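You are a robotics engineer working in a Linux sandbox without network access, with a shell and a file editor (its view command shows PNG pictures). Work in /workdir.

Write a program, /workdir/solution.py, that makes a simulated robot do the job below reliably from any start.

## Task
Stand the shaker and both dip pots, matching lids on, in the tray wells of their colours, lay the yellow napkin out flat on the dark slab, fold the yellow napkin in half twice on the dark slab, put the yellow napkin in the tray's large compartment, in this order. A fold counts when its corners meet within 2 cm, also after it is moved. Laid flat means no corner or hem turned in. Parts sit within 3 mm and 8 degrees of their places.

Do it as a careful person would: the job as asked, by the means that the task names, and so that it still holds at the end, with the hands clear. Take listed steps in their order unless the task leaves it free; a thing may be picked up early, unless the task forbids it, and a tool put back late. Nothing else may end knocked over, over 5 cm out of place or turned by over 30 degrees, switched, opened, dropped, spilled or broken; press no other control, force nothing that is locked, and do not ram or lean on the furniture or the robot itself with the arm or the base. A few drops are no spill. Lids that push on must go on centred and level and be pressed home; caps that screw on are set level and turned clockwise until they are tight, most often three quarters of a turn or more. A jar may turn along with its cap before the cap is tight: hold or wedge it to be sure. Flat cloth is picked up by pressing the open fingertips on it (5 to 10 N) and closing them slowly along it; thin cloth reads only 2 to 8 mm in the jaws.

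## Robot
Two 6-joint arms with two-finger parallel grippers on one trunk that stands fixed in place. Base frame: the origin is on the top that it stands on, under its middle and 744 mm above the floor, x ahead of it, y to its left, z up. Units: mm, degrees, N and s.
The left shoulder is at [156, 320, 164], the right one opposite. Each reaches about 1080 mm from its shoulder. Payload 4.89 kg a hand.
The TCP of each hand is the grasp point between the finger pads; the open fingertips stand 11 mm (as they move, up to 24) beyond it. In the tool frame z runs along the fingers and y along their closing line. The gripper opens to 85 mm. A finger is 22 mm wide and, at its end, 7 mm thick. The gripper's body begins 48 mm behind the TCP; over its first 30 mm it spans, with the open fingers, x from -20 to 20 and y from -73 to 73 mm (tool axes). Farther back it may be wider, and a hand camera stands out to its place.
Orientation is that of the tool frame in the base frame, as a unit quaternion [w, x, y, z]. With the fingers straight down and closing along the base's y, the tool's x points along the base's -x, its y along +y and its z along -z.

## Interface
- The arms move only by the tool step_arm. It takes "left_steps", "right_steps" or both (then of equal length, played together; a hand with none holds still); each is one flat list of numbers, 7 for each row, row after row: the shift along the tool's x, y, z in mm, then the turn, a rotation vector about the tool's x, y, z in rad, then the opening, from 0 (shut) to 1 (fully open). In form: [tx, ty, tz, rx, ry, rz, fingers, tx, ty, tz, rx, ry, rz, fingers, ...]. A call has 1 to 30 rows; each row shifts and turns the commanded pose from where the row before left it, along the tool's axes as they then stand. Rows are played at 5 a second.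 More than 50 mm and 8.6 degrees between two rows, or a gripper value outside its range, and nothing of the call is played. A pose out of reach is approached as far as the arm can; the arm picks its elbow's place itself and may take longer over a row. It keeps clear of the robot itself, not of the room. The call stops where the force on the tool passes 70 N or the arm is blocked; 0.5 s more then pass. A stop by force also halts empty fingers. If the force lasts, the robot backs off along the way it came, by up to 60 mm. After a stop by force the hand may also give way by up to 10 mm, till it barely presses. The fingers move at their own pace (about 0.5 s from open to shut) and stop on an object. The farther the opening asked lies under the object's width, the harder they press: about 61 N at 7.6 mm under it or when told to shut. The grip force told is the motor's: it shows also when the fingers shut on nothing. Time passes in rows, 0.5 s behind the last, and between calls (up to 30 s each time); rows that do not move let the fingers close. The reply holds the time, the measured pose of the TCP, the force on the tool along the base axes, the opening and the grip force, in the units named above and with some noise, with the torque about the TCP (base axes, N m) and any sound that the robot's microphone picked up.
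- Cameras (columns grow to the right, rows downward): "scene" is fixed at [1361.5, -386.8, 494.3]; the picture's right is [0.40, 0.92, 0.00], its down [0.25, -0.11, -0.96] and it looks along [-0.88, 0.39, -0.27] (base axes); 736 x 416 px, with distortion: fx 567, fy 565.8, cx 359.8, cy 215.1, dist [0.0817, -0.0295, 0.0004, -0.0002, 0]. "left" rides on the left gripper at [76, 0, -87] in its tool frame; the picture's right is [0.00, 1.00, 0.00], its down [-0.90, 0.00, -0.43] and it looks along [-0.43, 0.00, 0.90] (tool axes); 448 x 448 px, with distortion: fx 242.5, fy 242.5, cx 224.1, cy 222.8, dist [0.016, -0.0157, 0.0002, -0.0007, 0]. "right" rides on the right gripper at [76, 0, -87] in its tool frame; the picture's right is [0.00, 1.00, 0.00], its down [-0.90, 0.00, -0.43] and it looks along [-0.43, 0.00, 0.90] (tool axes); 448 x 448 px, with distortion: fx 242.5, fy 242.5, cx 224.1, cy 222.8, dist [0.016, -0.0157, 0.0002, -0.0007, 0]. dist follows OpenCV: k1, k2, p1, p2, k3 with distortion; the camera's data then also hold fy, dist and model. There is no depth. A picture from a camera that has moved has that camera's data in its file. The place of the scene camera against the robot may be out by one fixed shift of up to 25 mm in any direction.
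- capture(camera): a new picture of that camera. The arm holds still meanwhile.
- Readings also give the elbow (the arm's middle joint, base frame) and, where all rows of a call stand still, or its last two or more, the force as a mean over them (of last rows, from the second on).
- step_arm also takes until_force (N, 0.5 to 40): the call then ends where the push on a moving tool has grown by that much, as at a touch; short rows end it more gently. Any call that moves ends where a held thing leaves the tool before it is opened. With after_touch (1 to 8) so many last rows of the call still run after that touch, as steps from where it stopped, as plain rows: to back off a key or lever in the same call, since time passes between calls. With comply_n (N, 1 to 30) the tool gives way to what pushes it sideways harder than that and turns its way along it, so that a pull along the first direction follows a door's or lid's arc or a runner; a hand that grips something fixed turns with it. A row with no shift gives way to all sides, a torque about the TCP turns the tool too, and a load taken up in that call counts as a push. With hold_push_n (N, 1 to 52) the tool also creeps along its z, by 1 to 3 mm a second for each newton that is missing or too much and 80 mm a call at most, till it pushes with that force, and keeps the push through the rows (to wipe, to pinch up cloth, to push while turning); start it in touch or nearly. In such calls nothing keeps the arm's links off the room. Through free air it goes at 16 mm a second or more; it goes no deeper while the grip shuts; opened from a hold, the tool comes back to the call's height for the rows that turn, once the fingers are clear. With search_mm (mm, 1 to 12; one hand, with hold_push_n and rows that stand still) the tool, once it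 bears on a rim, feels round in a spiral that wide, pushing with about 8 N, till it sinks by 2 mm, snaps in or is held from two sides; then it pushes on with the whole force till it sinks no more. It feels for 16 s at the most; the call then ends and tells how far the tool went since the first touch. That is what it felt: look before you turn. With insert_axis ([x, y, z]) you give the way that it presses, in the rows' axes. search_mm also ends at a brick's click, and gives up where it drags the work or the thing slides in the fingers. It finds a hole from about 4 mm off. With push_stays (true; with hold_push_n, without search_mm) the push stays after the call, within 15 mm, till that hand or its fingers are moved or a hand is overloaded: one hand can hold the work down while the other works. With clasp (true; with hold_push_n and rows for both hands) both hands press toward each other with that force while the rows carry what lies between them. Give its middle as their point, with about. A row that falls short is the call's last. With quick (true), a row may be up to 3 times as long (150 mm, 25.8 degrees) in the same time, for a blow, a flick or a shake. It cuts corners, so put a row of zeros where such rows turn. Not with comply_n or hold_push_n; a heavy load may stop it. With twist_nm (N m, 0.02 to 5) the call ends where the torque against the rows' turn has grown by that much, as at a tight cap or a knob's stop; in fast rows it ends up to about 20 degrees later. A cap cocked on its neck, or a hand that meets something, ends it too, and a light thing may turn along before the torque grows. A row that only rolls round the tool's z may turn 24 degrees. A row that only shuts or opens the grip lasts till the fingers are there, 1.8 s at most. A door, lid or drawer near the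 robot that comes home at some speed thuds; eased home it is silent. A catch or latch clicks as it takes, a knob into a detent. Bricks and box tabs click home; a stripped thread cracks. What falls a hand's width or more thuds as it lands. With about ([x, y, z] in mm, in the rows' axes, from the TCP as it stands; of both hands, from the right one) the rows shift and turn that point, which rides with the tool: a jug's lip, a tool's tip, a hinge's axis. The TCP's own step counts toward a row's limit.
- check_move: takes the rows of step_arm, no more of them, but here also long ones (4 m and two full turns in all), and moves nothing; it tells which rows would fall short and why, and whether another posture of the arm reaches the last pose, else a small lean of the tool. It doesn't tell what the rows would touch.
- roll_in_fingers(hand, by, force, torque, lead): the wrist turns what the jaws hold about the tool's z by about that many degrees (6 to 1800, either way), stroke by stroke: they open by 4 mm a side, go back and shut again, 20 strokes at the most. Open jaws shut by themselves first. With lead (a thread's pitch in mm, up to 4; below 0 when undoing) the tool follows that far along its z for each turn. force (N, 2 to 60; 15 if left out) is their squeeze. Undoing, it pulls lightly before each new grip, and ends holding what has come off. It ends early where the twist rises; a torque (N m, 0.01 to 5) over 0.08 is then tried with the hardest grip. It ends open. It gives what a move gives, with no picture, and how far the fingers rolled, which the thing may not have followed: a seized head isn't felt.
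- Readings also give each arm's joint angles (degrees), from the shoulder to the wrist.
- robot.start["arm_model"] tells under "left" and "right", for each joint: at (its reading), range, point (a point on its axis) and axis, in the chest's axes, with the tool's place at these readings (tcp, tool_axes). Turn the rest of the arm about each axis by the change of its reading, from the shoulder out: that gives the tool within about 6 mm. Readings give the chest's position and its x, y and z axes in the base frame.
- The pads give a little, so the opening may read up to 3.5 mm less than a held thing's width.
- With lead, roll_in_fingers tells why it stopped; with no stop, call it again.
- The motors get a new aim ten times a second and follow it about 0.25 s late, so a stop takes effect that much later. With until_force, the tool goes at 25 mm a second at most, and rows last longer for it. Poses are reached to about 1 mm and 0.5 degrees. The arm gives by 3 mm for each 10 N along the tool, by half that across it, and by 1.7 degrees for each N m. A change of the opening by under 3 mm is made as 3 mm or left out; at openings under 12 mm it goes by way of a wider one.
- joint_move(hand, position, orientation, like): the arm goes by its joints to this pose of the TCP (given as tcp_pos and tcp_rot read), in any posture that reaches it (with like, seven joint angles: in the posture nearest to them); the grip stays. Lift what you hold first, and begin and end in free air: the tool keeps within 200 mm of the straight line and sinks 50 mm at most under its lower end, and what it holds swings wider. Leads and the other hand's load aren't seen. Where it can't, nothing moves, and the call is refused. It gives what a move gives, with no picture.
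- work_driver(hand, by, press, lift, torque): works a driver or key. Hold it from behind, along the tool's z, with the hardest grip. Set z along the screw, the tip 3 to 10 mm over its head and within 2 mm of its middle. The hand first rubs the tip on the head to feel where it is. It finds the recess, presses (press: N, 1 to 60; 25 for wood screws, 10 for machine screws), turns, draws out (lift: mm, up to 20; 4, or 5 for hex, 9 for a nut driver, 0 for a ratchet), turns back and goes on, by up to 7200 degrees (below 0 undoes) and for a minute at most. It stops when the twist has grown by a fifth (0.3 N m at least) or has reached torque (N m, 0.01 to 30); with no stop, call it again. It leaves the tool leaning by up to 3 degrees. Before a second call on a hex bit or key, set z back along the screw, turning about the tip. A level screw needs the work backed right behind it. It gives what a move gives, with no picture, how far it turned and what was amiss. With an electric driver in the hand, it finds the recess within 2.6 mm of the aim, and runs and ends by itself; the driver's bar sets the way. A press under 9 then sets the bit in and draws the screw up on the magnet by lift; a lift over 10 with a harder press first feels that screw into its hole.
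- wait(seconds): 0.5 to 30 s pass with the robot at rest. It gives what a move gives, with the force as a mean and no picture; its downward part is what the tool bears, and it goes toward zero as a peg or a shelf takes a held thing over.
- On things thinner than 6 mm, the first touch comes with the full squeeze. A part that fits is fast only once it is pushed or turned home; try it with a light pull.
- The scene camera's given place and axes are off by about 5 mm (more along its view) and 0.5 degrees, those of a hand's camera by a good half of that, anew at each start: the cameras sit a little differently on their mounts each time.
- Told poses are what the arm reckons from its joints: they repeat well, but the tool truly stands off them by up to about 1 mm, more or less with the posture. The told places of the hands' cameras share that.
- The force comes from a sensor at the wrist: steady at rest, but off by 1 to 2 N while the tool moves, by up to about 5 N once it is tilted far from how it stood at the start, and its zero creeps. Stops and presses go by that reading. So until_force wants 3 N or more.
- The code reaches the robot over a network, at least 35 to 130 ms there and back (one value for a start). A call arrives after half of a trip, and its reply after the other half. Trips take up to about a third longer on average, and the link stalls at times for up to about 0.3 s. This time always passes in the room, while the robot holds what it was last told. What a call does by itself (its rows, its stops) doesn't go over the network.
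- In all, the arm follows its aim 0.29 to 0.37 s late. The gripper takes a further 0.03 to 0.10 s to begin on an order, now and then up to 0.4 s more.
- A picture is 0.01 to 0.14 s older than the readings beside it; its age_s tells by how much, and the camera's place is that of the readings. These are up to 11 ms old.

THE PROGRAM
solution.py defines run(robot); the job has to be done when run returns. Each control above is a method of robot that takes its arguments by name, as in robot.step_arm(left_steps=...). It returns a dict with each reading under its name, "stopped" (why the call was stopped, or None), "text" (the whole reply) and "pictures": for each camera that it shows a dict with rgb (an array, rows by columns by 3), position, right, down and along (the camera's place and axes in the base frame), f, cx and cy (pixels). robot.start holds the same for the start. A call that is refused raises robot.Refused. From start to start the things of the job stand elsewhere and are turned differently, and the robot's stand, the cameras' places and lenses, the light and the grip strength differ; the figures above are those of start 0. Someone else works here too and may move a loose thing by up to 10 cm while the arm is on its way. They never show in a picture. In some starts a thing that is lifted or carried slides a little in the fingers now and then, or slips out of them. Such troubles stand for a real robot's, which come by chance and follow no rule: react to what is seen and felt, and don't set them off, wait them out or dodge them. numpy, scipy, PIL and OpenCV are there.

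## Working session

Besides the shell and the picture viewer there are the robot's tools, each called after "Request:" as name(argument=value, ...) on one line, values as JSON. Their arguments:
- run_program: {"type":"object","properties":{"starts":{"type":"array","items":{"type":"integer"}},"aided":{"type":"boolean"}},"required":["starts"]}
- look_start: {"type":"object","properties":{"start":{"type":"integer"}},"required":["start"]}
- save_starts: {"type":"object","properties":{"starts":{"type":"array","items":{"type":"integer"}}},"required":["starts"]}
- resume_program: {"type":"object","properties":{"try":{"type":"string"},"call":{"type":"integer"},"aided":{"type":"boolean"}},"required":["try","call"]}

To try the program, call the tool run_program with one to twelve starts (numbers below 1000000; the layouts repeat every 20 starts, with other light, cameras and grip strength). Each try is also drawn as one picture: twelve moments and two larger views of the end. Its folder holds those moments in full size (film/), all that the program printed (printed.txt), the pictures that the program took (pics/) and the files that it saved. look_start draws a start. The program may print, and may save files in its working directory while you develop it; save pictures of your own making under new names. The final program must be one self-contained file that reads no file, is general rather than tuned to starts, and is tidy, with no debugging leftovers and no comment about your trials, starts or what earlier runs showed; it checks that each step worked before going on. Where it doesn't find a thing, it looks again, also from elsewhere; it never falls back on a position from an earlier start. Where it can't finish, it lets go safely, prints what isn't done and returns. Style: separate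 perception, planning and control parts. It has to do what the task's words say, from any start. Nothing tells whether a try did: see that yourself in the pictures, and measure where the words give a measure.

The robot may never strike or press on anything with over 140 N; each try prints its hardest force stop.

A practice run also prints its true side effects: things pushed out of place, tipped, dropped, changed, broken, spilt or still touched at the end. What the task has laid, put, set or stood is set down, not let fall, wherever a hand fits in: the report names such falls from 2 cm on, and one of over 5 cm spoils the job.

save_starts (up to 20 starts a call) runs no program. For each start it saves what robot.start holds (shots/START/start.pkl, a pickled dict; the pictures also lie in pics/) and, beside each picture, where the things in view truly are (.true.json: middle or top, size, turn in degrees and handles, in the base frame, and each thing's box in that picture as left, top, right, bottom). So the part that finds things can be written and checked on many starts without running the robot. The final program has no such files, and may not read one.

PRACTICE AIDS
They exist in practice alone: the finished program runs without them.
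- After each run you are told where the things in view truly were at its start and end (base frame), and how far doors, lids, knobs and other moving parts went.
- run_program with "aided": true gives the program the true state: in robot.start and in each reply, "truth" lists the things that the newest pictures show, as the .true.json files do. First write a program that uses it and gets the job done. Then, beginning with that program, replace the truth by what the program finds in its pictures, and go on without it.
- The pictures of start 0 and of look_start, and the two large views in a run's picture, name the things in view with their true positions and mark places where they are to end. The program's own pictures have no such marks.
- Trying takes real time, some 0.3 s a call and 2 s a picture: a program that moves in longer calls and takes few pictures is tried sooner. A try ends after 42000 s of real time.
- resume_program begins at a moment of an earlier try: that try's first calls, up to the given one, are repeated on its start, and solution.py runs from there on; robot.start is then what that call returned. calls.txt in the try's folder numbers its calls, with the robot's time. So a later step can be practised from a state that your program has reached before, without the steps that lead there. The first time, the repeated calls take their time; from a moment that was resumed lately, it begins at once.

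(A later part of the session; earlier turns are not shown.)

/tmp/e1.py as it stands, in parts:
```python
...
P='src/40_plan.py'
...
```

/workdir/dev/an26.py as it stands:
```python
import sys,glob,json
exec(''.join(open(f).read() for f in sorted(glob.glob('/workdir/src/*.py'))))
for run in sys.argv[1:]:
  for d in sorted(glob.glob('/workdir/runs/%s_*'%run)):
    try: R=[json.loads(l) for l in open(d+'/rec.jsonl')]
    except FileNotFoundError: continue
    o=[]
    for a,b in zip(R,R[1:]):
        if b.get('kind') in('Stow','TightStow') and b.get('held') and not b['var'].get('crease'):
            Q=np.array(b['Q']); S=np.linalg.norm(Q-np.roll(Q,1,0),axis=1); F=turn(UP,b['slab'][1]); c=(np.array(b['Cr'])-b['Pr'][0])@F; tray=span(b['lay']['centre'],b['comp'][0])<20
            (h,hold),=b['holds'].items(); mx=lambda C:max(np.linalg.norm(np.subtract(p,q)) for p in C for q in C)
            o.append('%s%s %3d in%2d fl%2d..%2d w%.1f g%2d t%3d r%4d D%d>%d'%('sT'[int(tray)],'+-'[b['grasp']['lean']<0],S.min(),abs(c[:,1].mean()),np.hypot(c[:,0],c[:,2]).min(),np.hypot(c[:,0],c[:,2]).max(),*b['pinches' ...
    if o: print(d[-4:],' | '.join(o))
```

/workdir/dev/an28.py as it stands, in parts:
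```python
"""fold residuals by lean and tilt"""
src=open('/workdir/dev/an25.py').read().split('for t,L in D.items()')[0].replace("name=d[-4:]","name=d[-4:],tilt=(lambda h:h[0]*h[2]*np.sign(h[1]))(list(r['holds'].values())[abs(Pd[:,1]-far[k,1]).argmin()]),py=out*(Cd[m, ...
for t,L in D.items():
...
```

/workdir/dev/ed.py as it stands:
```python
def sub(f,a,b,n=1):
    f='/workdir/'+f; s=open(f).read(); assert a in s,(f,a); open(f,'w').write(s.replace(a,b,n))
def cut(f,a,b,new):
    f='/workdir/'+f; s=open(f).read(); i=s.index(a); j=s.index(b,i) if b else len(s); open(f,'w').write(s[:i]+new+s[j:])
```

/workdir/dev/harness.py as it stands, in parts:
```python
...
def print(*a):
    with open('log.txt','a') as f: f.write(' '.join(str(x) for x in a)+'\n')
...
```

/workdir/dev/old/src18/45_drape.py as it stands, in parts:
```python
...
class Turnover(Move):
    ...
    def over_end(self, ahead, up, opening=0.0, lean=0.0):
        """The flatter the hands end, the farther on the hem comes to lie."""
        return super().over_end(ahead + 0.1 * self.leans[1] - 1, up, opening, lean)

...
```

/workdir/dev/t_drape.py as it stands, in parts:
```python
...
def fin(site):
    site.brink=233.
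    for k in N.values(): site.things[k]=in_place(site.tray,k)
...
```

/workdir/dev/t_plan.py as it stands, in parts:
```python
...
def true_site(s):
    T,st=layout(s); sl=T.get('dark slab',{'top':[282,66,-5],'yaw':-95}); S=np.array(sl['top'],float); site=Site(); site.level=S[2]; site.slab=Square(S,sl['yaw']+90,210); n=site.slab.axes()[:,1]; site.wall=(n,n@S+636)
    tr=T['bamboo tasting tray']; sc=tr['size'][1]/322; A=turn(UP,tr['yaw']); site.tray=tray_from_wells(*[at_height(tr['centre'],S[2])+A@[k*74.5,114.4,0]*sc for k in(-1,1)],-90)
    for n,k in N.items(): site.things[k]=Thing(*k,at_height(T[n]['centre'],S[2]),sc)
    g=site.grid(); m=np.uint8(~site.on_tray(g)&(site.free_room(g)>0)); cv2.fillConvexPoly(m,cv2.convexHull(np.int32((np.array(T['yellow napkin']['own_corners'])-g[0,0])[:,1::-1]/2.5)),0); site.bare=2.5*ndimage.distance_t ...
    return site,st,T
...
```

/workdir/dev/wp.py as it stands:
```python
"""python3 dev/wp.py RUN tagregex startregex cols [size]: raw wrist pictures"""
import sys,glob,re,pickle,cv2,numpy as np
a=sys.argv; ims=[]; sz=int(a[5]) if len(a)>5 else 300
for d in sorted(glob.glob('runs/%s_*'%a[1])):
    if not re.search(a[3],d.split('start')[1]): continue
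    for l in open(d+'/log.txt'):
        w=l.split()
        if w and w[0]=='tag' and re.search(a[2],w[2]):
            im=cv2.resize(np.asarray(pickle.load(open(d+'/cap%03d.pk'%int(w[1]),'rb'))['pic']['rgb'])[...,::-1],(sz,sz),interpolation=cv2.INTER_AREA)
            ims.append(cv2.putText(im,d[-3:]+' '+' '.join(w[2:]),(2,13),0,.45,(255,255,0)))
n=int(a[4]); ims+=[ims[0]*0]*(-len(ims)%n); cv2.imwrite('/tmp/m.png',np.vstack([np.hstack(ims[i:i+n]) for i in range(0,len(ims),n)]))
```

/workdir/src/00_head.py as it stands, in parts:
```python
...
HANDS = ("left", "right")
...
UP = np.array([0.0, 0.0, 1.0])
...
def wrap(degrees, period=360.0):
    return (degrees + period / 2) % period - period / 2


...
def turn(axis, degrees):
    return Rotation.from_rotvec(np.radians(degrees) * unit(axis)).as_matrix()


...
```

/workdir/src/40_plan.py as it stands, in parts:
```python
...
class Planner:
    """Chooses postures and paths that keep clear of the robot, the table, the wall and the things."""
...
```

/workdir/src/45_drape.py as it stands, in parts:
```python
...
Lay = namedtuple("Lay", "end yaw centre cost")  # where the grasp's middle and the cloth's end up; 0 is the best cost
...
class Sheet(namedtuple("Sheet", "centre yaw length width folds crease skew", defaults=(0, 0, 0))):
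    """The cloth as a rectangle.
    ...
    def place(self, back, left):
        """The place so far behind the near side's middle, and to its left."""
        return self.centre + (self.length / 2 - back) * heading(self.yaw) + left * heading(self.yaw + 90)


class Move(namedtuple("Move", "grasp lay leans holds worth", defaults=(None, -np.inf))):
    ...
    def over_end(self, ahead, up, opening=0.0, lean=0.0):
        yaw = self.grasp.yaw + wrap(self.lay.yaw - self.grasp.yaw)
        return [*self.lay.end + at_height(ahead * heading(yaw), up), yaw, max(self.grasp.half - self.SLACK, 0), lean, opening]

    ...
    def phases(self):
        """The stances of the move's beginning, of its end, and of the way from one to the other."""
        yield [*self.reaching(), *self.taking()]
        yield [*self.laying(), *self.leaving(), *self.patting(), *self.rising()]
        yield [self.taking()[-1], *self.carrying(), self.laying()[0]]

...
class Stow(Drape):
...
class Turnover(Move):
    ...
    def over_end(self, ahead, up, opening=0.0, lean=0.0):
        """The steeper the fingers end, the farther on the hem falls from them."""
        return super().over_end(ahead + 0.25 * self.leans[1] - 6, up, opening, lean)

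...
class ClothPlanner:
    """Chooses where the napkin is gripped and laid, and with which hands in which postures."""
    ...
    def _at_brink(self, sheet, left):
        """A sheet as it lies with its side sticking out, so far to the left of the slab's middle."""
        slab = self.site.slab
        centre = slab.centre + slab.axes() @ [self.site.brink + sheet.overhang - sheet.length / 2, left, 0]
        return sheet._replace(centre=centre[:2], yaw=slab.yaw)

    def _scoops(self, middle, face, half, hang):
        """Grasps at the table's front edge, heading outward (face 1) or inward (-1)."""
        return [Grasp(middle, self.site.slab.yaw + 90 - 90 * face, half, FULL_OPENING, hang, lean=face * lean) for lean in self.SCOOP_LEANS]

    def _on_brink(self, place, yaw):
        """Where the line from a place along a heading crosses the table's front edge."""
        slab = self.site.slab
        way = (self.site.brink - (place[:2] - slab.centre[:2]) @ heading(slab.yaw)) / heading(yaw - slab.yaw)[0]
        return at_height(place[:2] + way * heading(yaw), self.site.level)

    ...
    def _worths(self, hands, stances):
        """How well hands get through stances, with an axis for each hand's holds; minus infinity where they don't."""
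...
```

```bash
cd /workdir; cat src/40_plan.py; cat src/30_kin.py
```

```text
TRAVEL_HEIGHT = 125.0
CARRY_HEIGHT = 46.0  # just clear of the pots, so that a thing that slips out doesn't fall far
GRIP_TILTS = (0, 15, 30, 45, 55)
RIGHTING_TILTS = (-55, -45, -30, -15, 0, 30, 55)
TURNING_TILTS = (-90, 90, -78, 78, -102, 102, -115, 115, -140, 140)
GRIP_YAWS = range(0, 360, 10)
GRIP_MARGIN = 24.0

Transfer = namedtuple("Transfer", "hand way")
Turning = namedtuple("Turning", "hand take_rot put_rot laid")


def grip_line(thing, rot, level):
    """The poses by which a hand comes down on a thing: to look at it, over it, just clear of it and holding it.

    `rot` is the hand's orientation once it holds the thing upright.
    """
    shape, lean = thing.shape, turn(np.cross(UP, thing.axis), np.degrees(np.arccos(thing.axis[2])))
    pad = thing.foot + (shape.tips + (0 if thing.overturned else 11 * abs(rot[2, 0]) - 10 * rot[2, 2])) * thing.axis
    rot = lean @ rot
    along = rot[:, 2]
    hold = pad - (tip_reach(shape.width) - 10) * along
    near = hold + 26 * UP
    sight = rot @ unit([np.clip(rot[2, 0] / along[2], -0.22, 0), 0, 1])
    lens_on_foot = thing.foot - rot @ CAMERA_MOUNT
    look = lens_on_foot - sight * max(255 + shape.tips, (lens_on_foot[2] - level - TRAVEL_HEIGHT - 35) / sight[2])
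    return [Pose(place, rot) for place in (look, near + 55 * unit(UP - along), near, hold)]


def ways_to_lie(thing, spot, tilt):
    """A thing as it touches the table at a spot with its axis so far from upright, for each of some headings."""
    (heights, radii), (up, aside) = thing.scale * np.array(BODIES[thing.kind]), heading(tilt)
    height, axes = spot[2] + max(radii * aside - heights * up), up * UP + aside * spokes(8)[[0, 1, -1, 2, -2, 3, -3, 4]]
    return [thing._replace(foot=at_height(spot - thing.shape.height / 2 * axis, height), axis=axis) for axis in axes]


def view_cone(pose, target):
    """The space through which a hand's camera sees a place and its surroundings."""
    lens = pose.pos + pose.rot @ CAMERA_MOUNT
    centres = [lens + share * (target - lens) for share in (0.3, 0.55, 0.8)]
    return capsules([(centre, centre, 0.42 * np.linalg.norm(centre - lens)) for centre in centres])


def cheapest_way(tolls, lengths, start, goal):
    """The cells of the cheapest way through a grid of tolls, whose last axis closes on itself; None if there is none.

    Cells are given by their flat indices; `lengths` tells how long the steps between cells are.
    """
    cells, tolls = np.arange(tolls.size).reshape(tolls.shape), tolls.ravel()
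    ends = np.array([np.roll(cells, step, (0, 1, 2)).ravel() for step in itertools.product((-1, 0, 1), repeat=3) if step > (0, 0, 0)])
    starts, ends = (side[np.isfinite(tolls + tolls[ends])] for side in np.broadcast_arrays(cells.ravel(), ends))
    graph = sparse.csr_matrix((lengths(starts, ends) * (tolls[starts] + tolls[ends]), (starts, ends)), (tolls.size,) * 2)
    costs, onward = csgraph.dijkstra(graph, directed=False, indices=goal, return_predecessors=True)
    way = [start]
    while onward[way[-1]] >= 0:
        way.append(onward[way[-1]])
    return way if np.isfinite(costs[start]) else None


class Planner:
    """Chooses postures and paths that keep clear of the robot, the table, the wall and the things."""

    def __init__(self, site):
        self.site = site
        self.random = np.random.default_rng(0)
        self.unreached = []

    def room(self, hand, joints, opening=FULL_OPENING, other=None, travelling=False, things=None):
        """Room (mm) of postures to everything known, and to the other arm if its joint angles are given."""
        links = arm_shape(hand, np.nan_to_num(joints), opening)[1]
        moving = part(links, MOVING)
        ends = np.array(moving[:2])
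        lows = (ends[..., 2] - self.site.level if travelling else self.site.over_table(ends)).min(0) - moving.radii
        rooms = [own_room(joints, links), self.site.over_background(np.linspace(*ends[..., 0, :], 12)).min(0) - 0.8 * moving.radii[0],
                 (self.site.over_background(ends).min(0) - 0.8 * moving.radii).min(-1),
                 lows[..., 1:].min(-1) - TRAVEL_HEIGHT if travelling else 4 * (lows[..., :-2].min(-1) - 12)]
        if self.site.wall is not None:
            normal, distance = self.site.wall
            rooms.append(distance - 15 - ((ends @ normal).max(0) + moving.radii).max(-1))
        if other is not None:
            rooms.append(mutual_room(links, arm_shape(OTHER[hand], np.nan_to_num(other), opening)[1]))
        if things is not None:
            rooms.append(2 * gap(moving, things))
        rooms += [np.where(self.effort(joints, posture) < 14, -1, np.inf) for side, posture in self.unreached if side == hand]
        return np.nan_to_num(np.min(np.broadcast_arrays(*rooms), axis=0), nan=-999.0)

    @staticmethod
    def effort(start, goal):
        return np.linalg.norm((goal - start) * [1, 1, 1, 0.6, 0.6, 0.4], axis=-1)

    def route(self, hand, start, goal, other):
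        """Postures that lead from start to goal, straight or by way of others; None if there is no way."""
        least = min(self.room(hand, np.array([start, goal]), other=other, travelling=True).min() - 2, 5)

        def clear(a, b):
            steps = np.linspace(a, b, int(abs(b - a).max() / 2.5) + 2)
            return self.room(hand, steps, other=other, travelling=True).min() >= least

        if clear(start, goal):
            return [start, goal]
        spread = self.random.uniform(0.3, 1.5, (600, 1)) * [25, 20, 30, 20, 10, 50]
        ways = start + self.random.uniform(0, 1, (600, 6)) * (goal - start) + self.random.normal(0, spread)
        places = arm_shape(hand, ways)[0].pos
        ways = ways[(self.room(hand, ways, other=other, travelling=True) > 10)
                    & (places[:, 0] > 0) & (abs(places[:, 1]) < 780) & (places[:, 2] < 650)]
        ways = ways[np.argsort(self.effort(start, ways) + self.effort(ways, goal))][:120]
        firsts, lasts = [], []
        for way in ways:
            first, last = clear(start, way), clear(way, goal)
            if first and last:
                return [start, way, goal]
            firsts += [way] * int(first)
            lasts += [way] * int(last)
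        return next(([start, a, b, goal] for a, b in itertools.product(firsts[:15], lasts[:15]) if clear(a, b)), None)

    def rests(self, hand, roll=0.0):
        """Raised postures in which an arm can wait."""
        rests = np.array([[swing, lift, bend, lift + bend, 90, roll] for swing in range(-90, 21, 15)
                          for lift, bend in ((-15, 100), (0, 80), (15, 50))], float)
        return rests[self.room(hand, rests, travelling=True) > 5]

    def room_from_resting(self, hand, work):
        """The room that the other arm can leave to each row of postures by waiting in the right place."""
        links = arm_shape(hand, np.nan_to_num(work))[1]
        return np.max([mutual_room(links, arm_shape(OTHER[hand], rest)[1]).min(-1) for rest in self.rests(OTHER[hand])], axis=0)

    def best_rest(self, hand, joints, work, cone):
        """Where an arm waits while the other takes the postures `work`, and perhaps looks through a cone."""
        rests = np.vstack([joints, self.rests(hand, joints[5])])
        rooms = mutual_room(arm_shape(OTHER[hand], work)[1], arm_shape(hand, rests[:, None])[1])
        worth = np.minimum(rooms, 60).mean(-1) + 4 * np.minimum(rooms.min(-1), 30)
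        if cone is not None:
            worth += 0.5 * np.minimum(gap(part(arm_shape(hand, rests)[1], OUTER), cone), 20)
        return rests[np.argmax(worth - 0.1 * self.effort(joints, rests))]

    def view_pose(self, hand, target, distance, joints, rots, sight):
        """The handiest pose from which a hand's camera sees a place, with no part of its arm or the trunk between.

        `sight` is the angle between the fingers and the line of sight.
        """
        lenses = target - distance * rots @ turn([0, 1, 0], -sight) @ UP
        poses = Pose(lenses - rots @ CAMERA_MOUNT, rots)
        postures = arm_joints(hand, poses)
        ray = capsules([(lenses, target + 0 * lenses, 25)])
        arm = part(arm_shape(hand, np.nan_to_num(postures))[1], ARM)
        rooms = np.min([self.room(hand, postures), self.room(hand, postures, travelling=True),
                        self.room_from_resting(hand, postures[:, None]), gap(ray, arm), gap(ray, TRUNK)], axis=0)
        if rooms.max() < 3:
            return None
        worth = np.minimum(rooms, 25) - 0.15 * self.effort(joints, np.nan_to_num(postures))
        best = np.argmax(np.where(rooms < 3, -np.inf, worth))
        return Pose(poses.pos[best], rots[best])

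    def best_grip(self, hand, thing, tilt, joints):
        """The best way to hold a thing where it stands with a given tilt: its worth, the number of its yaw, its posture."""
        lines = stack([stack(grip_line(thing, tool_rot(yaw, tilt), self.site.level)) for yaw in GRIP_YAWS])
        postures = arm_joints(hand, lines)
        rooms = self.room(hand, postures, thing.shape.width + GRIP_MARGIN, things=self.site.obstacles(thing)).min(-1)
        rooms[(abs(lines.rot[:, 0, 2, 1]) > 0.1) | (lines.rot[:, 0, 2, 2] > -0.45)] = 0  # the fingers close level, and from above
        usable = rooms > 1
        if usable.any():
            rooms[usable] = np.minimum(rooms[usable], self.room_from_resting(hand, postures[usable]))
        worth = np.where(rooms > 1, np.minimum(rooms, 24) - 0.3 * tilt - 0.03 * self.effort(joints, postures[:, 0]), -np.inf)
        best = worth.argmax()
        return worth[best], best, np.nan_to_num(postures[best, 0])

    def transfer(self, thing, foot, joints):
        """The best transfer of a thing to a place by one of the hands in `joints`; None if there is none."""
        options, tilts = [], GRIP_TILTS if thing.axis[2] > 0.9 else () if thing.overturned else RIGHTING_TILTS
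        for tilt, hand in itertools.product(tilts, joints):
            taking, take_yaw, posture = self.best_grip(hand, thing, tilt, joints[hand])
            putting, put_yaw, _ = self.best_grip(hand, thing.stood_on(foot), tilt, posture)
            options.append((taking + putting, hand, tilt, take_yaw, put_yaw))
        return first(self.low_way(thing.righted(), foot, *option) for worth, *option in sorted(options, reverse=True) if np.isfinite(worth))

    def turning(self, thing, spot, joints):
        """How a hand lays a fallen thing on a spot so that it can be stood up there, or a lid so that it tips upright."""
        def tipping(lid):
            return self.relaying(lid, ways_to_lie(lid, spot, 46), joints)

        if thing.overturned:
            return tipping(thing) or self.relaying(thing, filter(tipping, ways_to_lie(thing, spot, 138)), joints)
        return self.relaying(thing, (laid for laid in ways_to_lie(thing, spot, 90) if self.transfer(laid, spot, joints)), joints)

    def relaying(self, thing, ways, joints):
        """How a hand takes a thing and lays it down in the first of some ways that it can; None if there is none."""
        takes = {(hand, tilt): self.best_grip(hand, thing, tilt, joints[hand]) for tilt in TURNING_TILTS for hand in joints}
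        grips = [(hand, tilt, yaw) for (hand, tilt), (worth, yaw, _) in takes.items() if np.isfinite(worth)]
        for laid in ways if grips else ():
            for hand, tilt, take_yaw in grips:
                worth, put_yaw, _ = self.best_grip(hand, laid, tilt, joints[hand])
                if np.isfinite(worth):
                    return Turning(hand, *(tool_rot(GRIP_YAWS[yaw], tilt) for yaw in (take_yaw, put_yaw)), laid)
        return None

    def low_way(self, thing, foot, hand, tilt, take_yaw, put_yaw):
        """The transfer that keeps a thing upright, low, clear of the others and, where it can, over the bare table."""
        site, steps, spare = self.site, int(span(thing.foot, foot) / 42) + 1, 9
        along = at_height(foot - thing.foot, 0) / steps
        ahead, aside = np.mgrid[-spare:steps + spare + 1, -spare:spare + 1][..., None]
        feet = thing.foot + ahead * along + aside * np.cross(UP, along)
        ramps = [end[2] + 26 - 0.4 * np.maximum(np.linalg.norm((feet - end)[..., :2], axis=-1) - 85, 0) for end in (thing.foot, foot)]
        feet[..., 2] = np.maximum(np.maximum(*ramps), site.level + CARRY_HEIGHT * thing.scale)
        holds = stack([grip_line(thing, tool_rot(yaw, tilt), site.level)[-1] for yaw in GRIP_YAWS])
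        places, others = feet[..., None, :] + holds.pos - thing.foot, site.obstacles(thing, thing.stood_on(foot))
        postures = arm_joints(hand, Pose(places, holds.rot))
        arm_rooms, bodies = self.room(hand, postures), capsules([(feet, feet + 30 * UP, thing.shape.girth)])
        rooms = np.minimum(arm_rooms, 2 * gap(bodies, joined(FEET, others))[..., None])
        usable = rooms > 0
        rooms[usable] = np.minimum(rooms[usable], self.room(hand, postures[usable], thing.shape.width, self.rests(OTHER[hand])[0], things=others))
        ends = np.ravel_multi_index(((spare, spare + steps), (spare, spare), (take_yaw, put_yaw)), rooms.shape)
        rooms.flat[ends] = 5 * (arm_rooms.flat[ends] > -8)
        tolls = np.where(rooms > 1, 1 + 5 * ramp(rooms, 40, 0) ** 2 + site.hazard(feet)[..., None], np.inf)
        places, postures = places.reshape(-1, 3), postures.reshape(-1, 6)

        def lengths(a, b):
            effort = self.effort(postures[a], postures[b])
            return np.where(effort < 35, np.hypot(np.linalg.norm(places[a] - places[b], axis=-1), 3 * effort), np.inf)

        way = cheapest_way(tolls, lengths, *ends)
        return way and Transfer(hand, [Pose(places[cell], holds.rot[cell % len(GRIP_YAWS)]) for cell in way])


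# ======================================================================================
# Planning: the arms
# ======================================================================================

SHOULDER = np.array([60.0, -420.0, 164.0])  # of the right arm; the left arm is its mirror image
MIRROR = {"right": np.array([1.0, 1.0, 1.0]), "left": np.array([1.0, -1.0, 1.0])}
UPPER_ARM, FOREARM, WRIST_DROP, WRIST_SIDE, ARM_SIDE, HAND_LENGTH = 425.0, 392.0, 100.0, 127.0, 134.0, 242.0
JOINT_RANGE = np.array([[-170, 170], [-95, 112], [2, 161.5], [-66, 273], [-170, 170], [-175, 175]], float)
CAMERA_MOUNT = np.array([76.0, 0.0, -87.0])
TRUNK = capsules([((0, 0, 0), (0, 0, 40), 50), ((-80, 0, 95), (55, 0, 95), 27), ((-80, 0, 102), (-80, 0, 102), 32),
                  ((-5, 0, 100), (-170, 0, 800), 18)])
FEET = joined(TRUNK, capsules([(SHOULDER * mirror * [1, 1, 0], SHOULDER * mirror, 75) for mirror in MIRROR.values()]))
STAND, MOVING, OUTER, ARM, WRIST, HAND, FINGERS = np.s_[:3, 2:, 4:, :8, 5:8, 8:, 12:]


def arm_joints(hand, pose):
    """Joint angles for poses of the TCP (elbow up); NaN where out of reach."""
    mirror = MIRROR[hand]
    x_tool, z_tool = pose.rot[..., 0] * mirror, pose.rot[..., 2] * mirror
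    wrist = pose.pos * mirror - HAND_LENGTH * z_tool - SHOULDER
    with np.errstate(invalid="ignore", divide="ignore"):
        q1 = np.arctan2(wrist[..., 1], wrist[..., 0]) - np.arcsin(ARM_SIDE / np.hypot(wrist[..., 0], wrist[..., 1]))
        out = np.stack([np.cos(q1), np.sin(q1), 0 * q1], -1)
        side = np.cross(UP, out)
        drop = unit(np.cross(z_tool, side))
        fore_end = wrist - WRIST_DROP * drop
        r, z = dot(fore_end, out), fore_end[..., 2]
        q3 = np.arccos((r * r + z * z - UPPER_ARM ** 2 - FOREARM ** 2) / (2 * UPPER_ARM * FOREARM))
    q2 = np.arctan2(r, z) - np.arctan2(FOREARM * np.sin(q3), UPPER_ARM + FOREARM * np.cos(q3))
    q4 = q2 + q3 + np.pi - (np.arctan2(dot(drop, out), drop[..., 2]) + np.pi / 2) % (2 * np.pi)
    q5 = np.arccos(np.clip(dot(z_tool, side), -1, 1))
    q6 = np.arctan2(dot(x_tool, np.cross(drop, z_tool)), -dot(x_tool, drop))
    return np.degrees(np.stack([wrap(q1, 2 * np.pi), q2, q3, q4, q5, q6], -1))


def arm_shape(hand, joints, opening=FULL_OPENING):
    """The TCP's pose and the arm's links, from its base to the fingers, for sets of joint angles."""
    q1, q2, q3, q4, q5, q6 = np.moveaxis(np.radians(joints), -1, 0)[..., None]
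    out = np.concatenate([np.cos(q1), np.sin(q1), 0 * q1], -1)
    side = np.cross(UP, out)
    upper, fore, drop = (np.sin(a) * out + np.cos(a) * UP for a in (q2, q2 + q3, q2 + q3 + np.pi / 2 - q4))
    z_tool = np.cos(q5) * side + np.sin(q5) * np.cross(side, drop)
    x_tool = np.sin(q6) * np.cross(drop, z_tool) - np.cos(q6) * drop
    y_tool = np.cross(z_tool, x_tool)
    shoulder = SHOULDER + 0 * out
    elbow = shoulder + UPPER_ARM * upper
    fore_end = elbow + FOREARM * fore + (ARM_SIDE - WRIST_SIDE) * side
    wrist = fore_end + WRIST_DROP * drop + WRIST_SIDE * side
    tcp = wrist + HAND_LENGTH * z_tool
    opening = np.asarray(opening)[..., None]
    knuckle, tip = (28 + 0.28 * opening) * y_tool, (opening / 2 + 2) * y_tool
    camera, box = tcp + 76 * x_tool - 95 * z_tool, tcp - 55 * x_tool - 95 * z_tool
    tips = tcp + (tip_reach(opening) - 11) * z_tool
    links = capsules([
        (shoulder - 164 * UP, shoulder + 10 * UP, 72),
        (shoulder + 38 * side, shoulder + 158 * side, 60),
        (shoulder + 138 * side, shoulder + 138 * side + 400 * upper, 50),
        (elbow + 27 * side, elbow + 147 * side, 55),
        (elbow + 7 * side, fore_end, 38),
        (fore_end - 20 * side, fore_end + 120 * side, 40),
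        (wrist - 110 * drop, wrist + 10 * drop, 40),
        (wrist - 20 * z_tool, tcp - 142 * z_tool, 40),
        (tcp - 142 * z_tool, tcp - 110 * z_tool, 38),
        (camera, camera, 28),
        (box, box, 25),
        (tcp - 55 * z_tool - knuckle, tcp - 55 * z_tool + knuckle, 22),
        (tips + tip, tcp - 35 * z_tool + tip + 12 * y_tool, 12),
        (tips - tip, tcp - 35 * z_tool - tip - 12 * y_tool, 12)])
    mirror = MIRROR[hand]
    x_tool, z_tool = x_tool * mirror, z_tool * mirror
    pose = Pose(tcp * mirror, np.stack([x_tool, np.cross(z_tool, x_tool), z_tool], -1))
    return pose, Capsules(links.starts * mirror, links.ends * mirror, links.radii)


def own_room(joints, links):
    """How much room (mm) postures leave to the arm itself, the trunk, the joints' ends and singular postures."""
    lift, bend, pitch = np.moveaxis(np.radians(joints[..., 1:4]), -1, 0)
    wrist_reach = UPPER_ARM * np.sin(lift) + FOREARM * np.sin(lift + bend) + WRIST_DROP * np.cos(lift + bend - pitch)
    return np.min([stand_room(links, links), gap(part(links, np.s_[2:12]), TRUNK) - 14, gap(part(links, FINGERS), TRUNK) - 6,
                   4 * np.minimum(joints - JOINT_RANGE[:, 0], JOINT_RANGE[:, 1] - joints).min(-1) - 12,
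                   4 * (joints[..., 2] - 16), 4 * (65 - abs(joints[..., 4] - 90)), wrist_reach - 90], axis=0)


def stand_room(links, stand_links):
    """The room of a wrist and hand to an arm's stand, round which the robot keeps a wide berth."""
    wrist, hand = (gap(part(links, which), part(stand_links, STAND)) for which in (WRIST, HAND))
    return np.minimum(wrist - 30, (hand - 24) / 2)


def mutual_room(links, other_links):
    """How much room the two arms leave to each other."""
    return np.min([gap(part(links, ARM), other_links) - 15, gap(links, part(other_links, ARM)) - 15,
                   stand_room(links, other_links), gap(part(links, HAND), part(other_links, HAND)) - 4], axis=0)
```

```bash
cd /workdir; cat > dev/t_stow3.py <<'EOF'
from t_drape import *
for s in eval(sys.argv[1]):
    site,st,T=true_site(s); fin(site); P=ClothPlanner(Planner(site)); sl=site.slab; t0=time.time(); o=[]
    sh=P._at_brink(Sheet(sl.centre[:2],sl.yaw,162,162,2,1),105 if s in(7,15,16,19) else -105); (centre,yaw,_),hang=site.tray.compartment,sh.length-sh.overhang
    for face in(1,-1):
        g=P._scoops(P._on_brink(sh.place(0,0),sh.yaw),face,67,hang)[0]; hands=HANDS if face>0 else HANDS[::-1]; o.append('| %+d'%face)
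        for way in yaw+np.arange(0,360,90):
            W=[]
            for leans in Stow.LEANS+((-20,-10),):
                m=Stow(g,Lay(centre+turn(UP,way)@[hang-81,0,0],way,centre,0),leans)
                w=[P._worths(hands,tuple(map(tuple,np.round(ph,1)))) for ph in m.phases()]; W.append([x.max()>-99 for x in(*w,np.minimum.reduce(w))])
            o.append('%4d:%s'%(wrap(way),''.join(c if k else '.' for c,k in zip('bewA',np.any(W,0)))))
    print(s,*o,flush=True)
EOF
cd dev; (timeout 500 python3 t_stow3.py 'range(10)' > /tmp/a 2>&1 & timeout 500 python3 t_stow3.py 'range(10,20)' > /tmp/b 2>&1; wait); cat /tmp/a /tmp/b
```

```text
0 | +1 -148:b...  -58:b...   31:b...  121:b.w. | -1 -148:b...  -58:b...   31:b...  121:b.w.
1 | +1  100:b.w. -169:b...  -79:b...   10:b... | -1  100:b.w. -169:b.w.  -79:b...   10:b...
2 | +1   89:b.w.  179:b...  -90:b...    0:b... | -1   89:b.w.  179:b.w.  -90:b...    0:b...
3 | +1  -10:b...   79:b.w.  169:b... -100:b... | -1  -10:b...   79:b.w.  169:bewA -100:b...
4 | +1   61:b.w.  151:b... -118:b...  -28:b... | -1   61:b...  151:b.w. -118:b...  -28:b...
5 | +1   74:b.w.  164:b... -105:b...  -15:b... | -1   74:b.w.  164:b... -105:b...  -15:b...
6 | +1    0:b...   89:b.w.  179:b...  -90:b... | -1    0:b...   89:b.w.  179:bewA  -90:b...
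7 | +1   86:b.w.  176:b...  -93:b...   -3:b... | -1   86:b.w.  176:b.w.  -93:b...   -3:b...
8 | +1  -16:b...   73:b.w.  163:b... -106:b... | -1  -16:b...   73:b.w.  163:b.w. -106:b...
9 | +1  168:b... -101:b...  -11:b...   78:b.w. | -1  168:b.w. -101:b...  -11:b...   78:b.w.
10 | +1  160:b... -109:b...  -19:b...   70:b.w. | -1  160:b.w. -109:b...  -19:b...   70:b.w.
11 | +1   83:b.w.  173:b...  -96:b...   -6:b... | -1   83:b.w.  173:b.w.  -96:b...   -6:b...
12 | +1  122:b... -147:b...  -57:b...   32:b... | -1  122:b.w. -147:b...  -57:b...   32:b...
13 | +1  169:b... -100:b...  -10:b...   79:b.w. | -1  169:b.w. -100:b...  -10:b...   79:b.w.
14 | +1 -124:b...  -34:b...   55:b...  145:b... | -1 -124:b...  -34:b...   55:b...  145:b.w.
15 | +1  114:b.w. -155:b...  -65:b...   24:b... | -1  114:b.w. -155:b...  -65:b...   24:b...
16 | +1 -178:b...  -88:b...    1:b...   91:b.w. | -1 -178:b.w.  -88:b...    1:b...   91:b.w.
17 | +1  107:b... -162:b...  -72:b...   17:b... | -1  107:b.w. -162:b...  -72:b...   17:b...
18 | +1    3:be..   93:b.w. -176:b...  -86:b... | -1    3:b...   93:bewA -176:bewA  -86:b...
19 | +1  -83:b...    6:b...   96:b.w. -173:b... | -1  -83:b...    6:b...   96:b.w. -173:bewA
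```

```bash
cd /workdir; cp dev/old/src18/45_drape.py src/45_drape.py; cat > /tmp/e.py <<'EOF'
import sys; sys.path.insert(0,'/workdir/dev')
from ed import *
f='src/45_drape.py'
sub(f,'''"""The flatter the hands end, the farther on the hem comes to lie."""
        return super().over_end(ahead + 0.1 * self.leans[1] - 1, up, opening, lean)''','''"""The steeper the fingers end, the farther on the hem falls from them."""
        return super().over_end(ahead + 0.25 * self.leans[1] - 6, up, opening, lean)''')
EOF
python3 /tmp/e.py; python3 dev/wp.py 043 'w[rd]in' '3142|3165|3279|3308|3120|3256' 4 380; cat dev/e48.py | head -50; python3 dev/an26.py 036 037 040 041 042 043
```

```text
class VA(TightStow): pass
class VB(Stow): pass
class VC(Stow): BRUSH,DIP,DRAG=80,24,10
class VE(Stow):
    def laying(s):
        L=Stow.laying(s); return [np.add(L[0],[0,0,20,0,0,0,0]),*L[2:]]
class VF(Stow): BRUSH,DIP,DRAG=125,45,14
class D48(LabDraping):
    def watch(s,m):
        a=s.arms; P=a.planner; (h,hold),=m.holds.items(); o=OTHER[h]; work=arm_joints(h,m.poses([*m.carrying()[-1:],*m.laying(),*m.leaving(),*m.rising()],hold)); L=arm_shape(h,work)[1]; end=arm_shape(h,work[-4])[1]
        for tilt,dist in itertools.product((47,-12,60,-25,70),(400,500,600)):
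            rots=np.array([tool_rot(y,tilt) for y in range(0,360,15)]); lens=m.lay.centre-dist*rots@turn([0,1,0],-17)@UP; Q=arm_joints(o,Pose(lens-rots@CAMERA_MOUNT,rots)); ok=P.room(o,Q,travelling=True)>5
            for q,l in sorted(zip(Q[ok],lens[ok]),key=lambda x:P.effort(x[0],a.joints(o))):
                own=arm_shape(o,q)[1]; ray=capsules([(l,m.lay.centre-at_height(50*heading(m.lay.yaw),0),25)])
                if mutual_room(L,own).min()>30 and gap(ray,end)>0 and gap(ray,part(own,ARM))>0 and gap(ray,TRUNK)>0 and gap(own,capsules([(p[:3],p[:3]-100*UP,110) for p in np.array([m.carrying()[-1],*m.laying()])]))>0 and a._swing(o,q): return o
        return h
    def carry(s,m):
        if type(m) is not Stow: return LabDraping.carry(s,m)
        if not s.scoop(m): return False
        a=s.arms; s.follow(m.stations(m.carrying()),30); cam=s.watch(m); V=[VA,VB,VC,VE,VF]; hang=m.grasp.hang; k=startno(); out=[]
        for i in range(20):
            v=V[(i+k)%5](*m); lay=v.stations(v.laying()); s.follow(v.stations(v.carrying()[-1:]),30); s.follow(lay[:1]*4+lay,v.PACE); a.picture(cam)
            t=a.robot.truth['yellow napkin']; n=type(v).__name__[1]; print('tag',a.robot.npic,'lab',n,t['lies_open']); out.append('%s%d'%(n,100*t['lies_open']+.5))
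            if s.empty(m): break
            if i<19: peel=(.95,1.2)[(i+1)//5%2]; s.follow(v.stations([v.over_end(-peel*25,25,lean=v.leans[0]),v.over_end(-peel*hang,hang,lean=v.leans[0]),v.over_end(-hang,hang+100,lean=v.leans[0])]),30)
        print('LAB',cam in m.holds,*out); return True
class F48(LabFolding):
    LOOKS=13
    def after(s,was,st,nap):
        if s.n>s.LOOKS or s.draping.rec.get('kind') in('Stow','TightStow') and s.draping.rec.get('held'): raise Stop
def main(robot):
    eyes=prepare(robot); k=startno()//20%12
    if not MOCK:
        del eyes.THINGS; Dropping.SKIP=[('green','pot'),('red','pot'),('red','lid'),('green','lid')][:4-k%2]; Dropping.TRIES=6; Dropping.ON_TRAY=.9
        print('left',Dropping(eyes).run()); report_rigid(robot)
    F=F48(eyes,D48)
    try: print('left',F.run())
    except Stop: pass
1920 s+ 156 in44 fl19..24 w3.2 g17 t-15 r   0 D16>10 | s- 162 in49 fl14..20 w3.2 g26 t  0 r 180 D19>18 | s+ 156 in40 fl 9..18 w3.2 g26 t  0 r   0 D18>19 | s- 154 in47 fl10..20 w3.2 g26 t-15 r-180 D16>13 | T+ 153 in49 fl 8..15 w3.2 g26 t  0 r  27 D14>11
1948 s+ 157 in53 fl10..16 w2.9 g66 t  0 r   0 D11>10 | s- 152 in52 fl11..20 w2.9 g66 t  0 r-180 D11>12 | s+ 160 in40 fl12..20 w2.9 g66 t  0 r   0 D12>16 | s- 160 in55 fl 3..20 w2.9 g66 t  0 r 180 D18>12 | T+ 156 in51 fl 6..14 w2.9 g66 t  0 r -13 D14>13
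1974 s- 157 in53 fl12..21 w2.8 g57 t  0 r-180 D20>13 | s+ 159 in60 fl10..15 w3.2 g23 t 15 r   0 D8>10 | s- 160 in44 fl11..19 w2.8 g56 t  0 r 180 D9>15 | s+ 162 in50 fl 5..16 w2.8 g57 t-15 r   0 D17>19 | T+ 140 in56 fl 8..21 w2.8 g56 t 15 r -30 D17>23
1996 s-  79 in50 fl12..16 w2.9 g88 t  0 r 180 D11>8
2039 s+ 157 in50 fl18..25 w2.9 g47 t  0 r   0 D18>12 | s- 158 in47 fl17..26 w3.1 g31 t  0 r 180 D19>18 | s+ 159 in43 fl12..20 w3.1 g33 t  0 r   0 D14>16 | s- 158 in57 fl12..19 w2.9 g48 t  0 r-180 D16>14 | T+ 153 in48 fl14..23 w2.9 g47 t  0 r-103 D18>13
2047 s- 155 in53 fl15..24 w2.9 g48 t  0 r 180 D24>14 | s+ 156 in49 fl10..22 w2.9 g48 t  0 r   0 D19>13 | s-  73 in40 fl14..21 w3.2 g48 t  0 r-180 D20>15
2062 s-  66 in52 fl 6..18 w3.1 g22 t  0 r-180 D21>15
2085 s+ 159 in51 fl14..24 w2.7 g49 t  0 r   0 D16>36 | s- 153 in44 fl11..21 w3.2 g49 t  0 r-179 D33>36 | s+ 125 in35 fl10..28 w3.6 g32 t  0 r   0 D34>27
2112 s+ 154 in47 fl 8..17 w2.9 g56 t-15 r   0 D18>7 | s- 157 in51 fl14..20 w2.9 g56 t  0 r-180 D19>6 | s+ 158 in45 fl12..17 w2.9 g56 t  0 r   0 D12>10 | s- 157 in56 fl20..24 w2.9 g56 t  0 r 180 D16>12 | T+ 152 in43 fl11..21 w2.9 g35 t-15 r -55 D11>15
2135 s- 158 in54 fl12..24 w3.2 g20 t  0 r 180 D18>21 | s+ 160 in51 fl 3..21 w3.2 g29 t  0 r   0 D22>23 | s- 152 in44 fl 0..20 w3.2 g29 t  0 r-180 D22>37 | s+ 155 in51 fl15..28 w3.2 g29 t  0 r   0 D36>40 | T+ 146 in37 fl17..25 w3.2 g29 t-15 r  72 D44>18
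2158 s-  94 in49 fl 7..20 w3.2 g28 t  0 r 180 D21>20
2640 T+ 124 in47 fl13..24 w3.2 g42 t  0 r  28 D23>13
2642 T+ 131 in43 fl15..19 w2.9 g73 t  0 r -79 D15>13
2645 T+ 154 in46 fl11..20 w2.9 g50 t  0 r   4 D11>9
2648 T+ 150 in43 fl 7..14 w3.1 g24 t  0 r -13 D11>14
2652 T+ 141 in45 fl12..21 w2.4 g90 t  0 r 124 D16>9
2656 T+ 150 in49 fl15..19 w2.9 g61 t 15 r  -4 D13>11
2661 T+ 106 in45 fl14..19 w2.7 g65 t  0 r -78 D14>28
2667 T+ 153 in42 fl 5..24 w3.1 g36 t-30 r-174 D22>16
2670 T+ 117 in36 fl10..16 w2.8 g63 t-30 r 101 D15>13
2674 T+ 147 in42 fl 4..23 w2.9 g38 t 15 r -29 D31>26
2679 T+ 146 in44 fl12..21 w2.7 g74 t  0 r-102 D18>7
2706 T+ 153 in52 fl11..20 w3.2 g20 t 15 r -83 D16>10
2710 T+ 111 in37 fl 8..13 w2.8 g80 t-30 r 101 D10>12
2713 T+ 156 in35 fl20..22 w3.1 g41 t-15 r -82 D7>9
2715 T+ 157 in48 fl10..27 w2.8 g64 t 30 r-162 D21>13
2718 T+ 152 in49 fl 5..22 w2.4 g92 t 15 r -82 D26>13
2724 T+ 148 in44 fl18..23 w2.4 g94 t  0 r -21 D17>10
2729 T+ 152 in51 fl17..24 w2.8 g66 t 15 r -95 D21>9
2731 T+ 156 in38 fl13..19 w2.8 g60 t  0 r  -1 D23>22
2734 T+ 122 in52 fl 9..16 w2.9 g58 t 15 r -29 D9>7
2737 T+ 133 in42 fl13..21 w2.8 g64 t  0 r  19 D13>11
2881 T-  92 in34 fl13..23 w3.2 g25 t-15 r 102 D16>13
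2903 T+  92 in43 fl 9..13 w2.8 g28 t  0 r  83 D12>22
2924 T+ 152 in43 fl 8..21 w2.9 g68 t  0 r -21 D24>21
2946 T+ 147 in41 fl 9..16 w2.9 g77 t  0 r -84 D13>9
2968 T+ 157 in35 fl 8..27 w2.7 g89 t  0 r-103 D32>31
2989 T+ 147 in49 fl16..20 w2.8 g51 t 15 r -96 D18>9
3010 T+ 153 in33 fl14..20 w2.8 g63 t-30 r 102 D9>8
3031 T+ 150 in41 fl 6..14 w2.7 g58 t  0 r  -1 D9>12
3052 T+ 152 in54 fl10..20 w2.8 g87 t-15 r -54 D15>5
3073 T+ 158 in56 fl12..20 w2.8 g41 t  0 r -82 D21>13
3097 T+ 150 in58 fl10..18 w3.2 g24 t  0 r  20 D16>10
3120 T+ 153 in57 fl 8..22 w2.6 g70 t  0 r -27 D20>15
3142 T+ 132 in50 fl 9..16 w2.9 g26 t-15 r  79 D16>14
3165 T+ 125 in62 fl20..25 w3.2 g23 t 15 r 175 D11>8
3187 T+ 153 in59 fl17..27 w3.1 g17 t  0 r  96 D24>14
3214 T+ 156 in64 fl10..14 w2.4 g47 t 15 r -30 D18>9
3235 T- 152 in60 fl14..20 w3.2 g20 t 30 r -17 D13>13
3256 T+ 154 in65 fl18..23 w3.2 g30 t 15 r -94 D19>17
3279 T+ 117 in56 fl18..24 w2.6 g31 t  0 r-103 D17>12
3284 T+ 153 in56 fl 9..19 w3.1 g37 t  0 r -21 D14>15
3308 T+ 121 in57 fl18..20 w2.9 g53 t  0 r  76 D15>5
3338 T+ 152 in54 fl16..27 w2.8 g60 t  0 r  82 D18>15
3341 T+ 154 in59 fl16..22 w3.2 g23 t  0 r -78 D23>7
```

View /tmp/m.png

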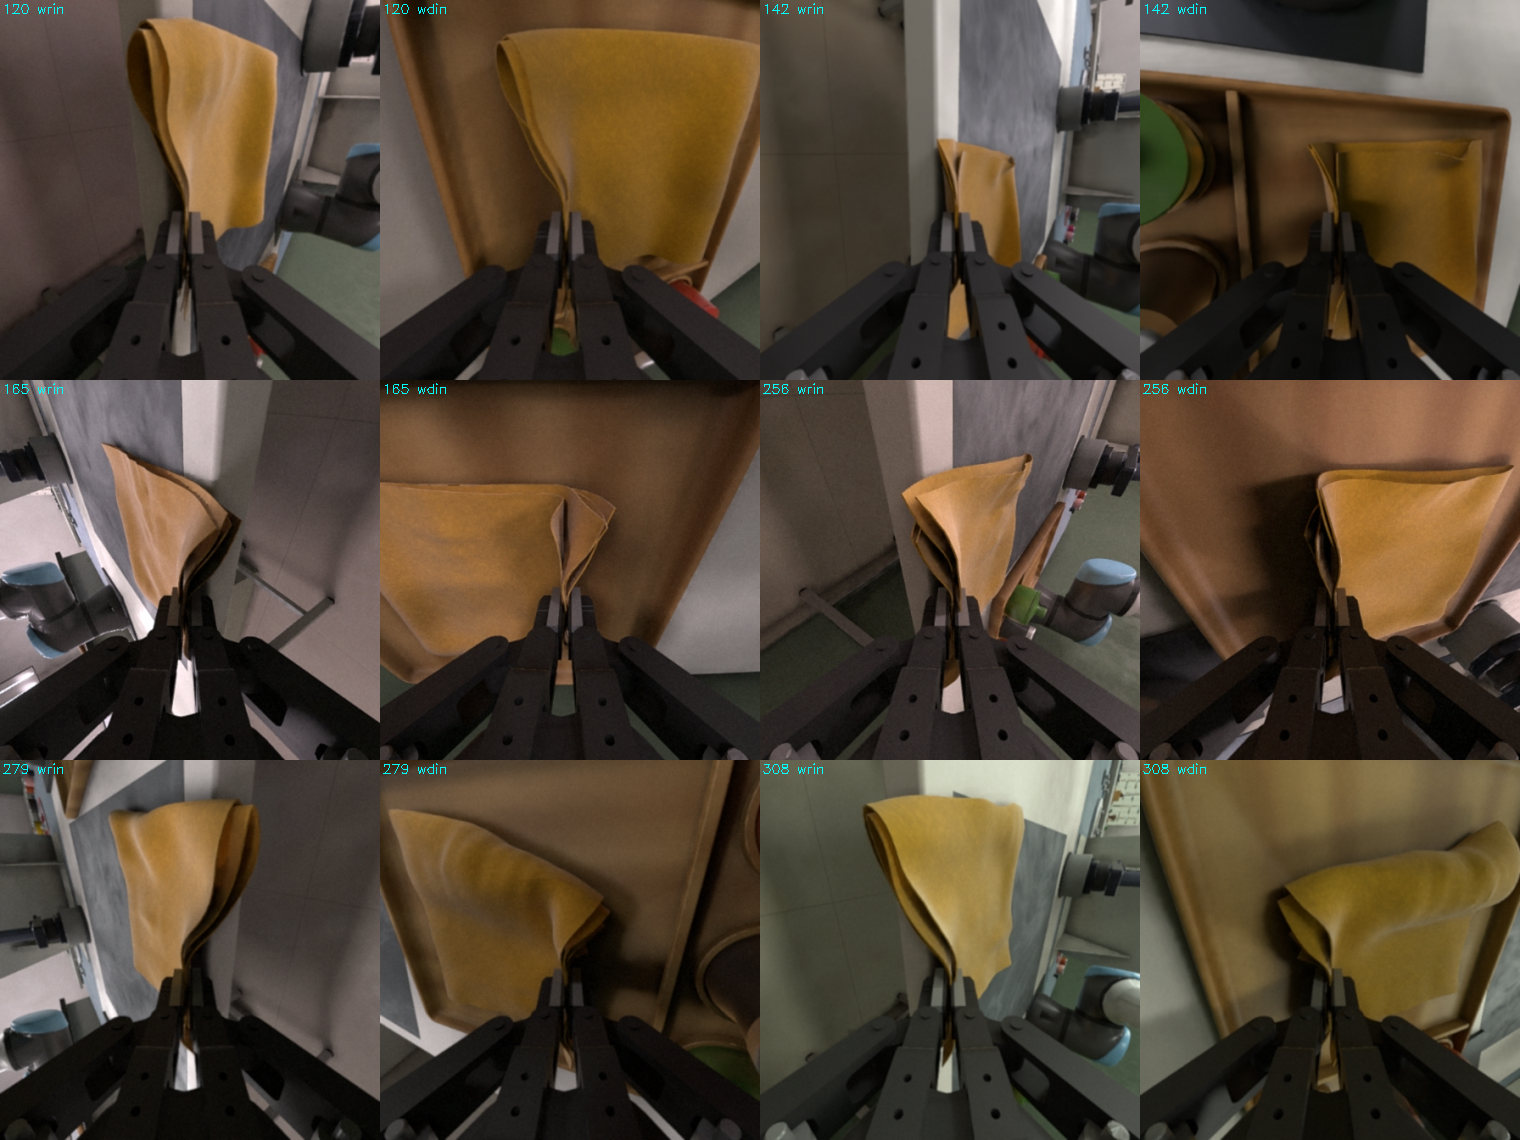

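```bash
cd /workdir; grep -H "^LAB" runs/04[0-2]_*/log.txt | sed 's/.*runs.//; s/_start/ /; s/.log.txt:LAB//'; sed -n 1,40p dev/e49.py | cut -c1-260
```

```text
041 2706 True B25 C25 E25 F25 A25 B25 C24 E25 F24 A24 B24 C24 E24 F24 A24 B24 C24 E24 F24 A24
041 2710 False A23 B23 C23 E23 F23 A22 B22 C22 E22 F23 A22 B22 C22 E22 F22 A22 B22 C22 E22 F22
041 2713 False E24 F25 A24 B25 C24 E24 F25 A24 B24 C24 E24 F25 A24 B24 C24 E24 F24 A25 B24 C25
041 2715 False A23 B23 C23 E23 F23 A23 B23 C23 E23 F23 A23 B23 C23 E23 F23 A23 B23 C23 E23 F23
041 2718 False E24 F24 A24 B24 C24 E24 F24 A24 B24 C24 E24 F24 A24 B24 C24 E24 F24 A24 B24 C24
041 2724 False F25 A25 B25 C25 E25 F25 A25 B25 C25 E25 F25 A25 B25 C25 E25 F25 A25 B25 C25 E25
041 2729 False F25 A25 B24 C24 E25 F24 A25 B24 C24 E24 F24 A25 B25 C25 E25 F25 A25 B25 C25 E24
041 2731 False B25 C25 E25 F25 A25 B24 C24 E24 F24 A24 B24 C24 E24 F24 A24 B24 C24 E24 F24 A24
041 2734 False F21 A21 B21 C21 E21 F21 A21 B21 C21 E21 F21 A21 B21 C21 E21 F21 A21 B21 C21 E21
041 2737 False C23 E24 F24 A24 B23 C23 E24 F24 A24 B24 C24 E24 F24 A24 B24 C24 E24 F24 A24 B24
042 2881 True 44.0 B19 C20 D20 E19 A19 B19 D19 A19 C20 E19 B19 E19 C20 A19 D20 B20 A20 E19 D19 C20
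042 2903 False 44.0 D25 E18 A25 B25 C20 D20 A24 C20 E19 B21 D21 B21 E20 C21 A24 D21 C20 B21 A24 E20
042 2924 False 44.0 A25 B25 C25 D25 A25 A25 C25 A25 B25 D25 A25 D25 B25 A25 C24 A25
042 2946 False 44.0 A20 B23 D20 A24 B24 A24 D20 B21 B24 A23 A24 A24
042 2968 False 44.0 A26 B26 C26 D26 A26 A26 C26 A26 B26 D26 A26 D26 B26 A26 C26 A26
042 2989 False 44.0 B25 C23 D24 A25 B24 B25 D24 B25 C24 A24 B25 A24 C24 B24 D24 B24
042 3010 False 44.0 C24 D25 A25 B25 C25 C25 A25 C25 D25 B25 C25 B25 D25 C25 A25 C25
042 3031 False 44.0 B25 D25 A25 B25 D25 B25 A25 D25 D25 B25 B25 B24
042 3052 True 60.0 A24 A25 A25 A25
042 3073 False 60.0 B25 A24 B25 A24 B25 B25 B25 B25
042 3097 False 60.0 B24 D24 A24 B24 D24 B24 A25 D24 D24 B24 B25 B25
class KnobLid(Thing): overturned=False
class Flipping(Dropping):
    SKIP=Setting.ORDER; TRIES=8; FLIP=(); OVER=()
    def flip(s,th,goal):
        a=s.arms; site=s.site; P=s.planner
        for i in range(90):
            p=site.ground(th.foot+s.rng.uniform(0,1)*(goal-th.foot)+s.rng.normal(0,70,3))
            if site.free_room(p)<45 or site.over_table(p)>10 or site.hazard(p[None])[0]>4.1: continue
            for laid,tilt,h in itertools.product([ways_to_lie(KnobLid(*th),p+16*UP,116-i/5)[j] for j in s.rng.permutation(8)[:3]],(55,-55,-48),HANDS):
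                W,Y,_=zip(*(P.best_grip(h,t,tilt,a.joints(h)) for t in(th,laid)))
                if np.isfinite(sum(W)):
                    r0,r1=(tool_rot(GRIP_YAWS[y],tilt) for y in Y); Setting.take(s,h,th,r0); s.hover(h,laid,r1); look,over,near,hold=grip_line(laid,r1,site.level)
                    a.move({h:over},{h:near},{h:hold}); a.touch(h,12,step=1.5); a.grip({h:70}); a.move({h:near},{h:over},{h:look}); a.picture(h); print('put FLIP',116-i/5,a.robot.truth[NM[th.key]]['tilt']); return
    def bring(s,key):
        site=s.site
        if key in s.FLIP and key not in s.dropped and key in site.things and key not in site.astray:
            for _ in range(5):
                s.flip(site.things[key],in_place(site.tray,key).foot); s.dropped.add(key); t=s.arms.robot.truth[NM[key]]
                if t['tilt']>8: break
                site.things[key]=site.things[key].stood_on(site.ground(np.array(t['centre']))); site.astray.discard(key)
            raise Trouble('flipped')
        return Dropping.bring(s,key)
    def put(s,h,th,rot,holder=None):
        a=s.arms
        if holder and th.key in s.OVER and th.key not in s.dropped:
            s.dropped.add(th.key); near=grip_line(th,rot,s.site.level)[2]; a.move({h:shifted(near,at_height(s.rng.uniform(6,22)*heading(s.rng.uniform(0,360)),-4))}); a.grip({h:40}); raise Trouble('let fall on pot')
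        return Dropping.put(s,h,th,rot,holder)
    def turn_round(s,th,h,r0,r1,laid):
        Dropping.turn_round(s,th,h,r0,r1,laid); f=s.site.things[th.key]; t=s.arms.robot.truth[NM[th.key]]
        print('put laid',round(np.degrees(np.arccos(laid.axis[2]))),'true',t['tilt'],'found',round(float(np.linalg.norm(f.middle()-t['centre'])),1),round(np.degrees(np.arccos(f.axis[2]))))
class Sl(Stow):
    BRUSH,DIP,DRAG=80,24,10; PHI=0; MORE=0; SIGN=1
    def over_end(s,ahead,up,opening=0.,lean=0.):
        st=Stow.over_end(s,ahead,up,opening,lean)
        if ahead<0: st[:2]=s.lay.end[:2]+ahead*heading(s.lay.yaw+s.SIGN*s.PHI)
        return st
class VA(Sl): pass
class VB(Sl): PHI,MORE,BRUSH=20,20,60
class VC(Sl): PHI,MORE,BRUSH=35,35,50
class VD(Sl): PHI,MORE=35,0
```

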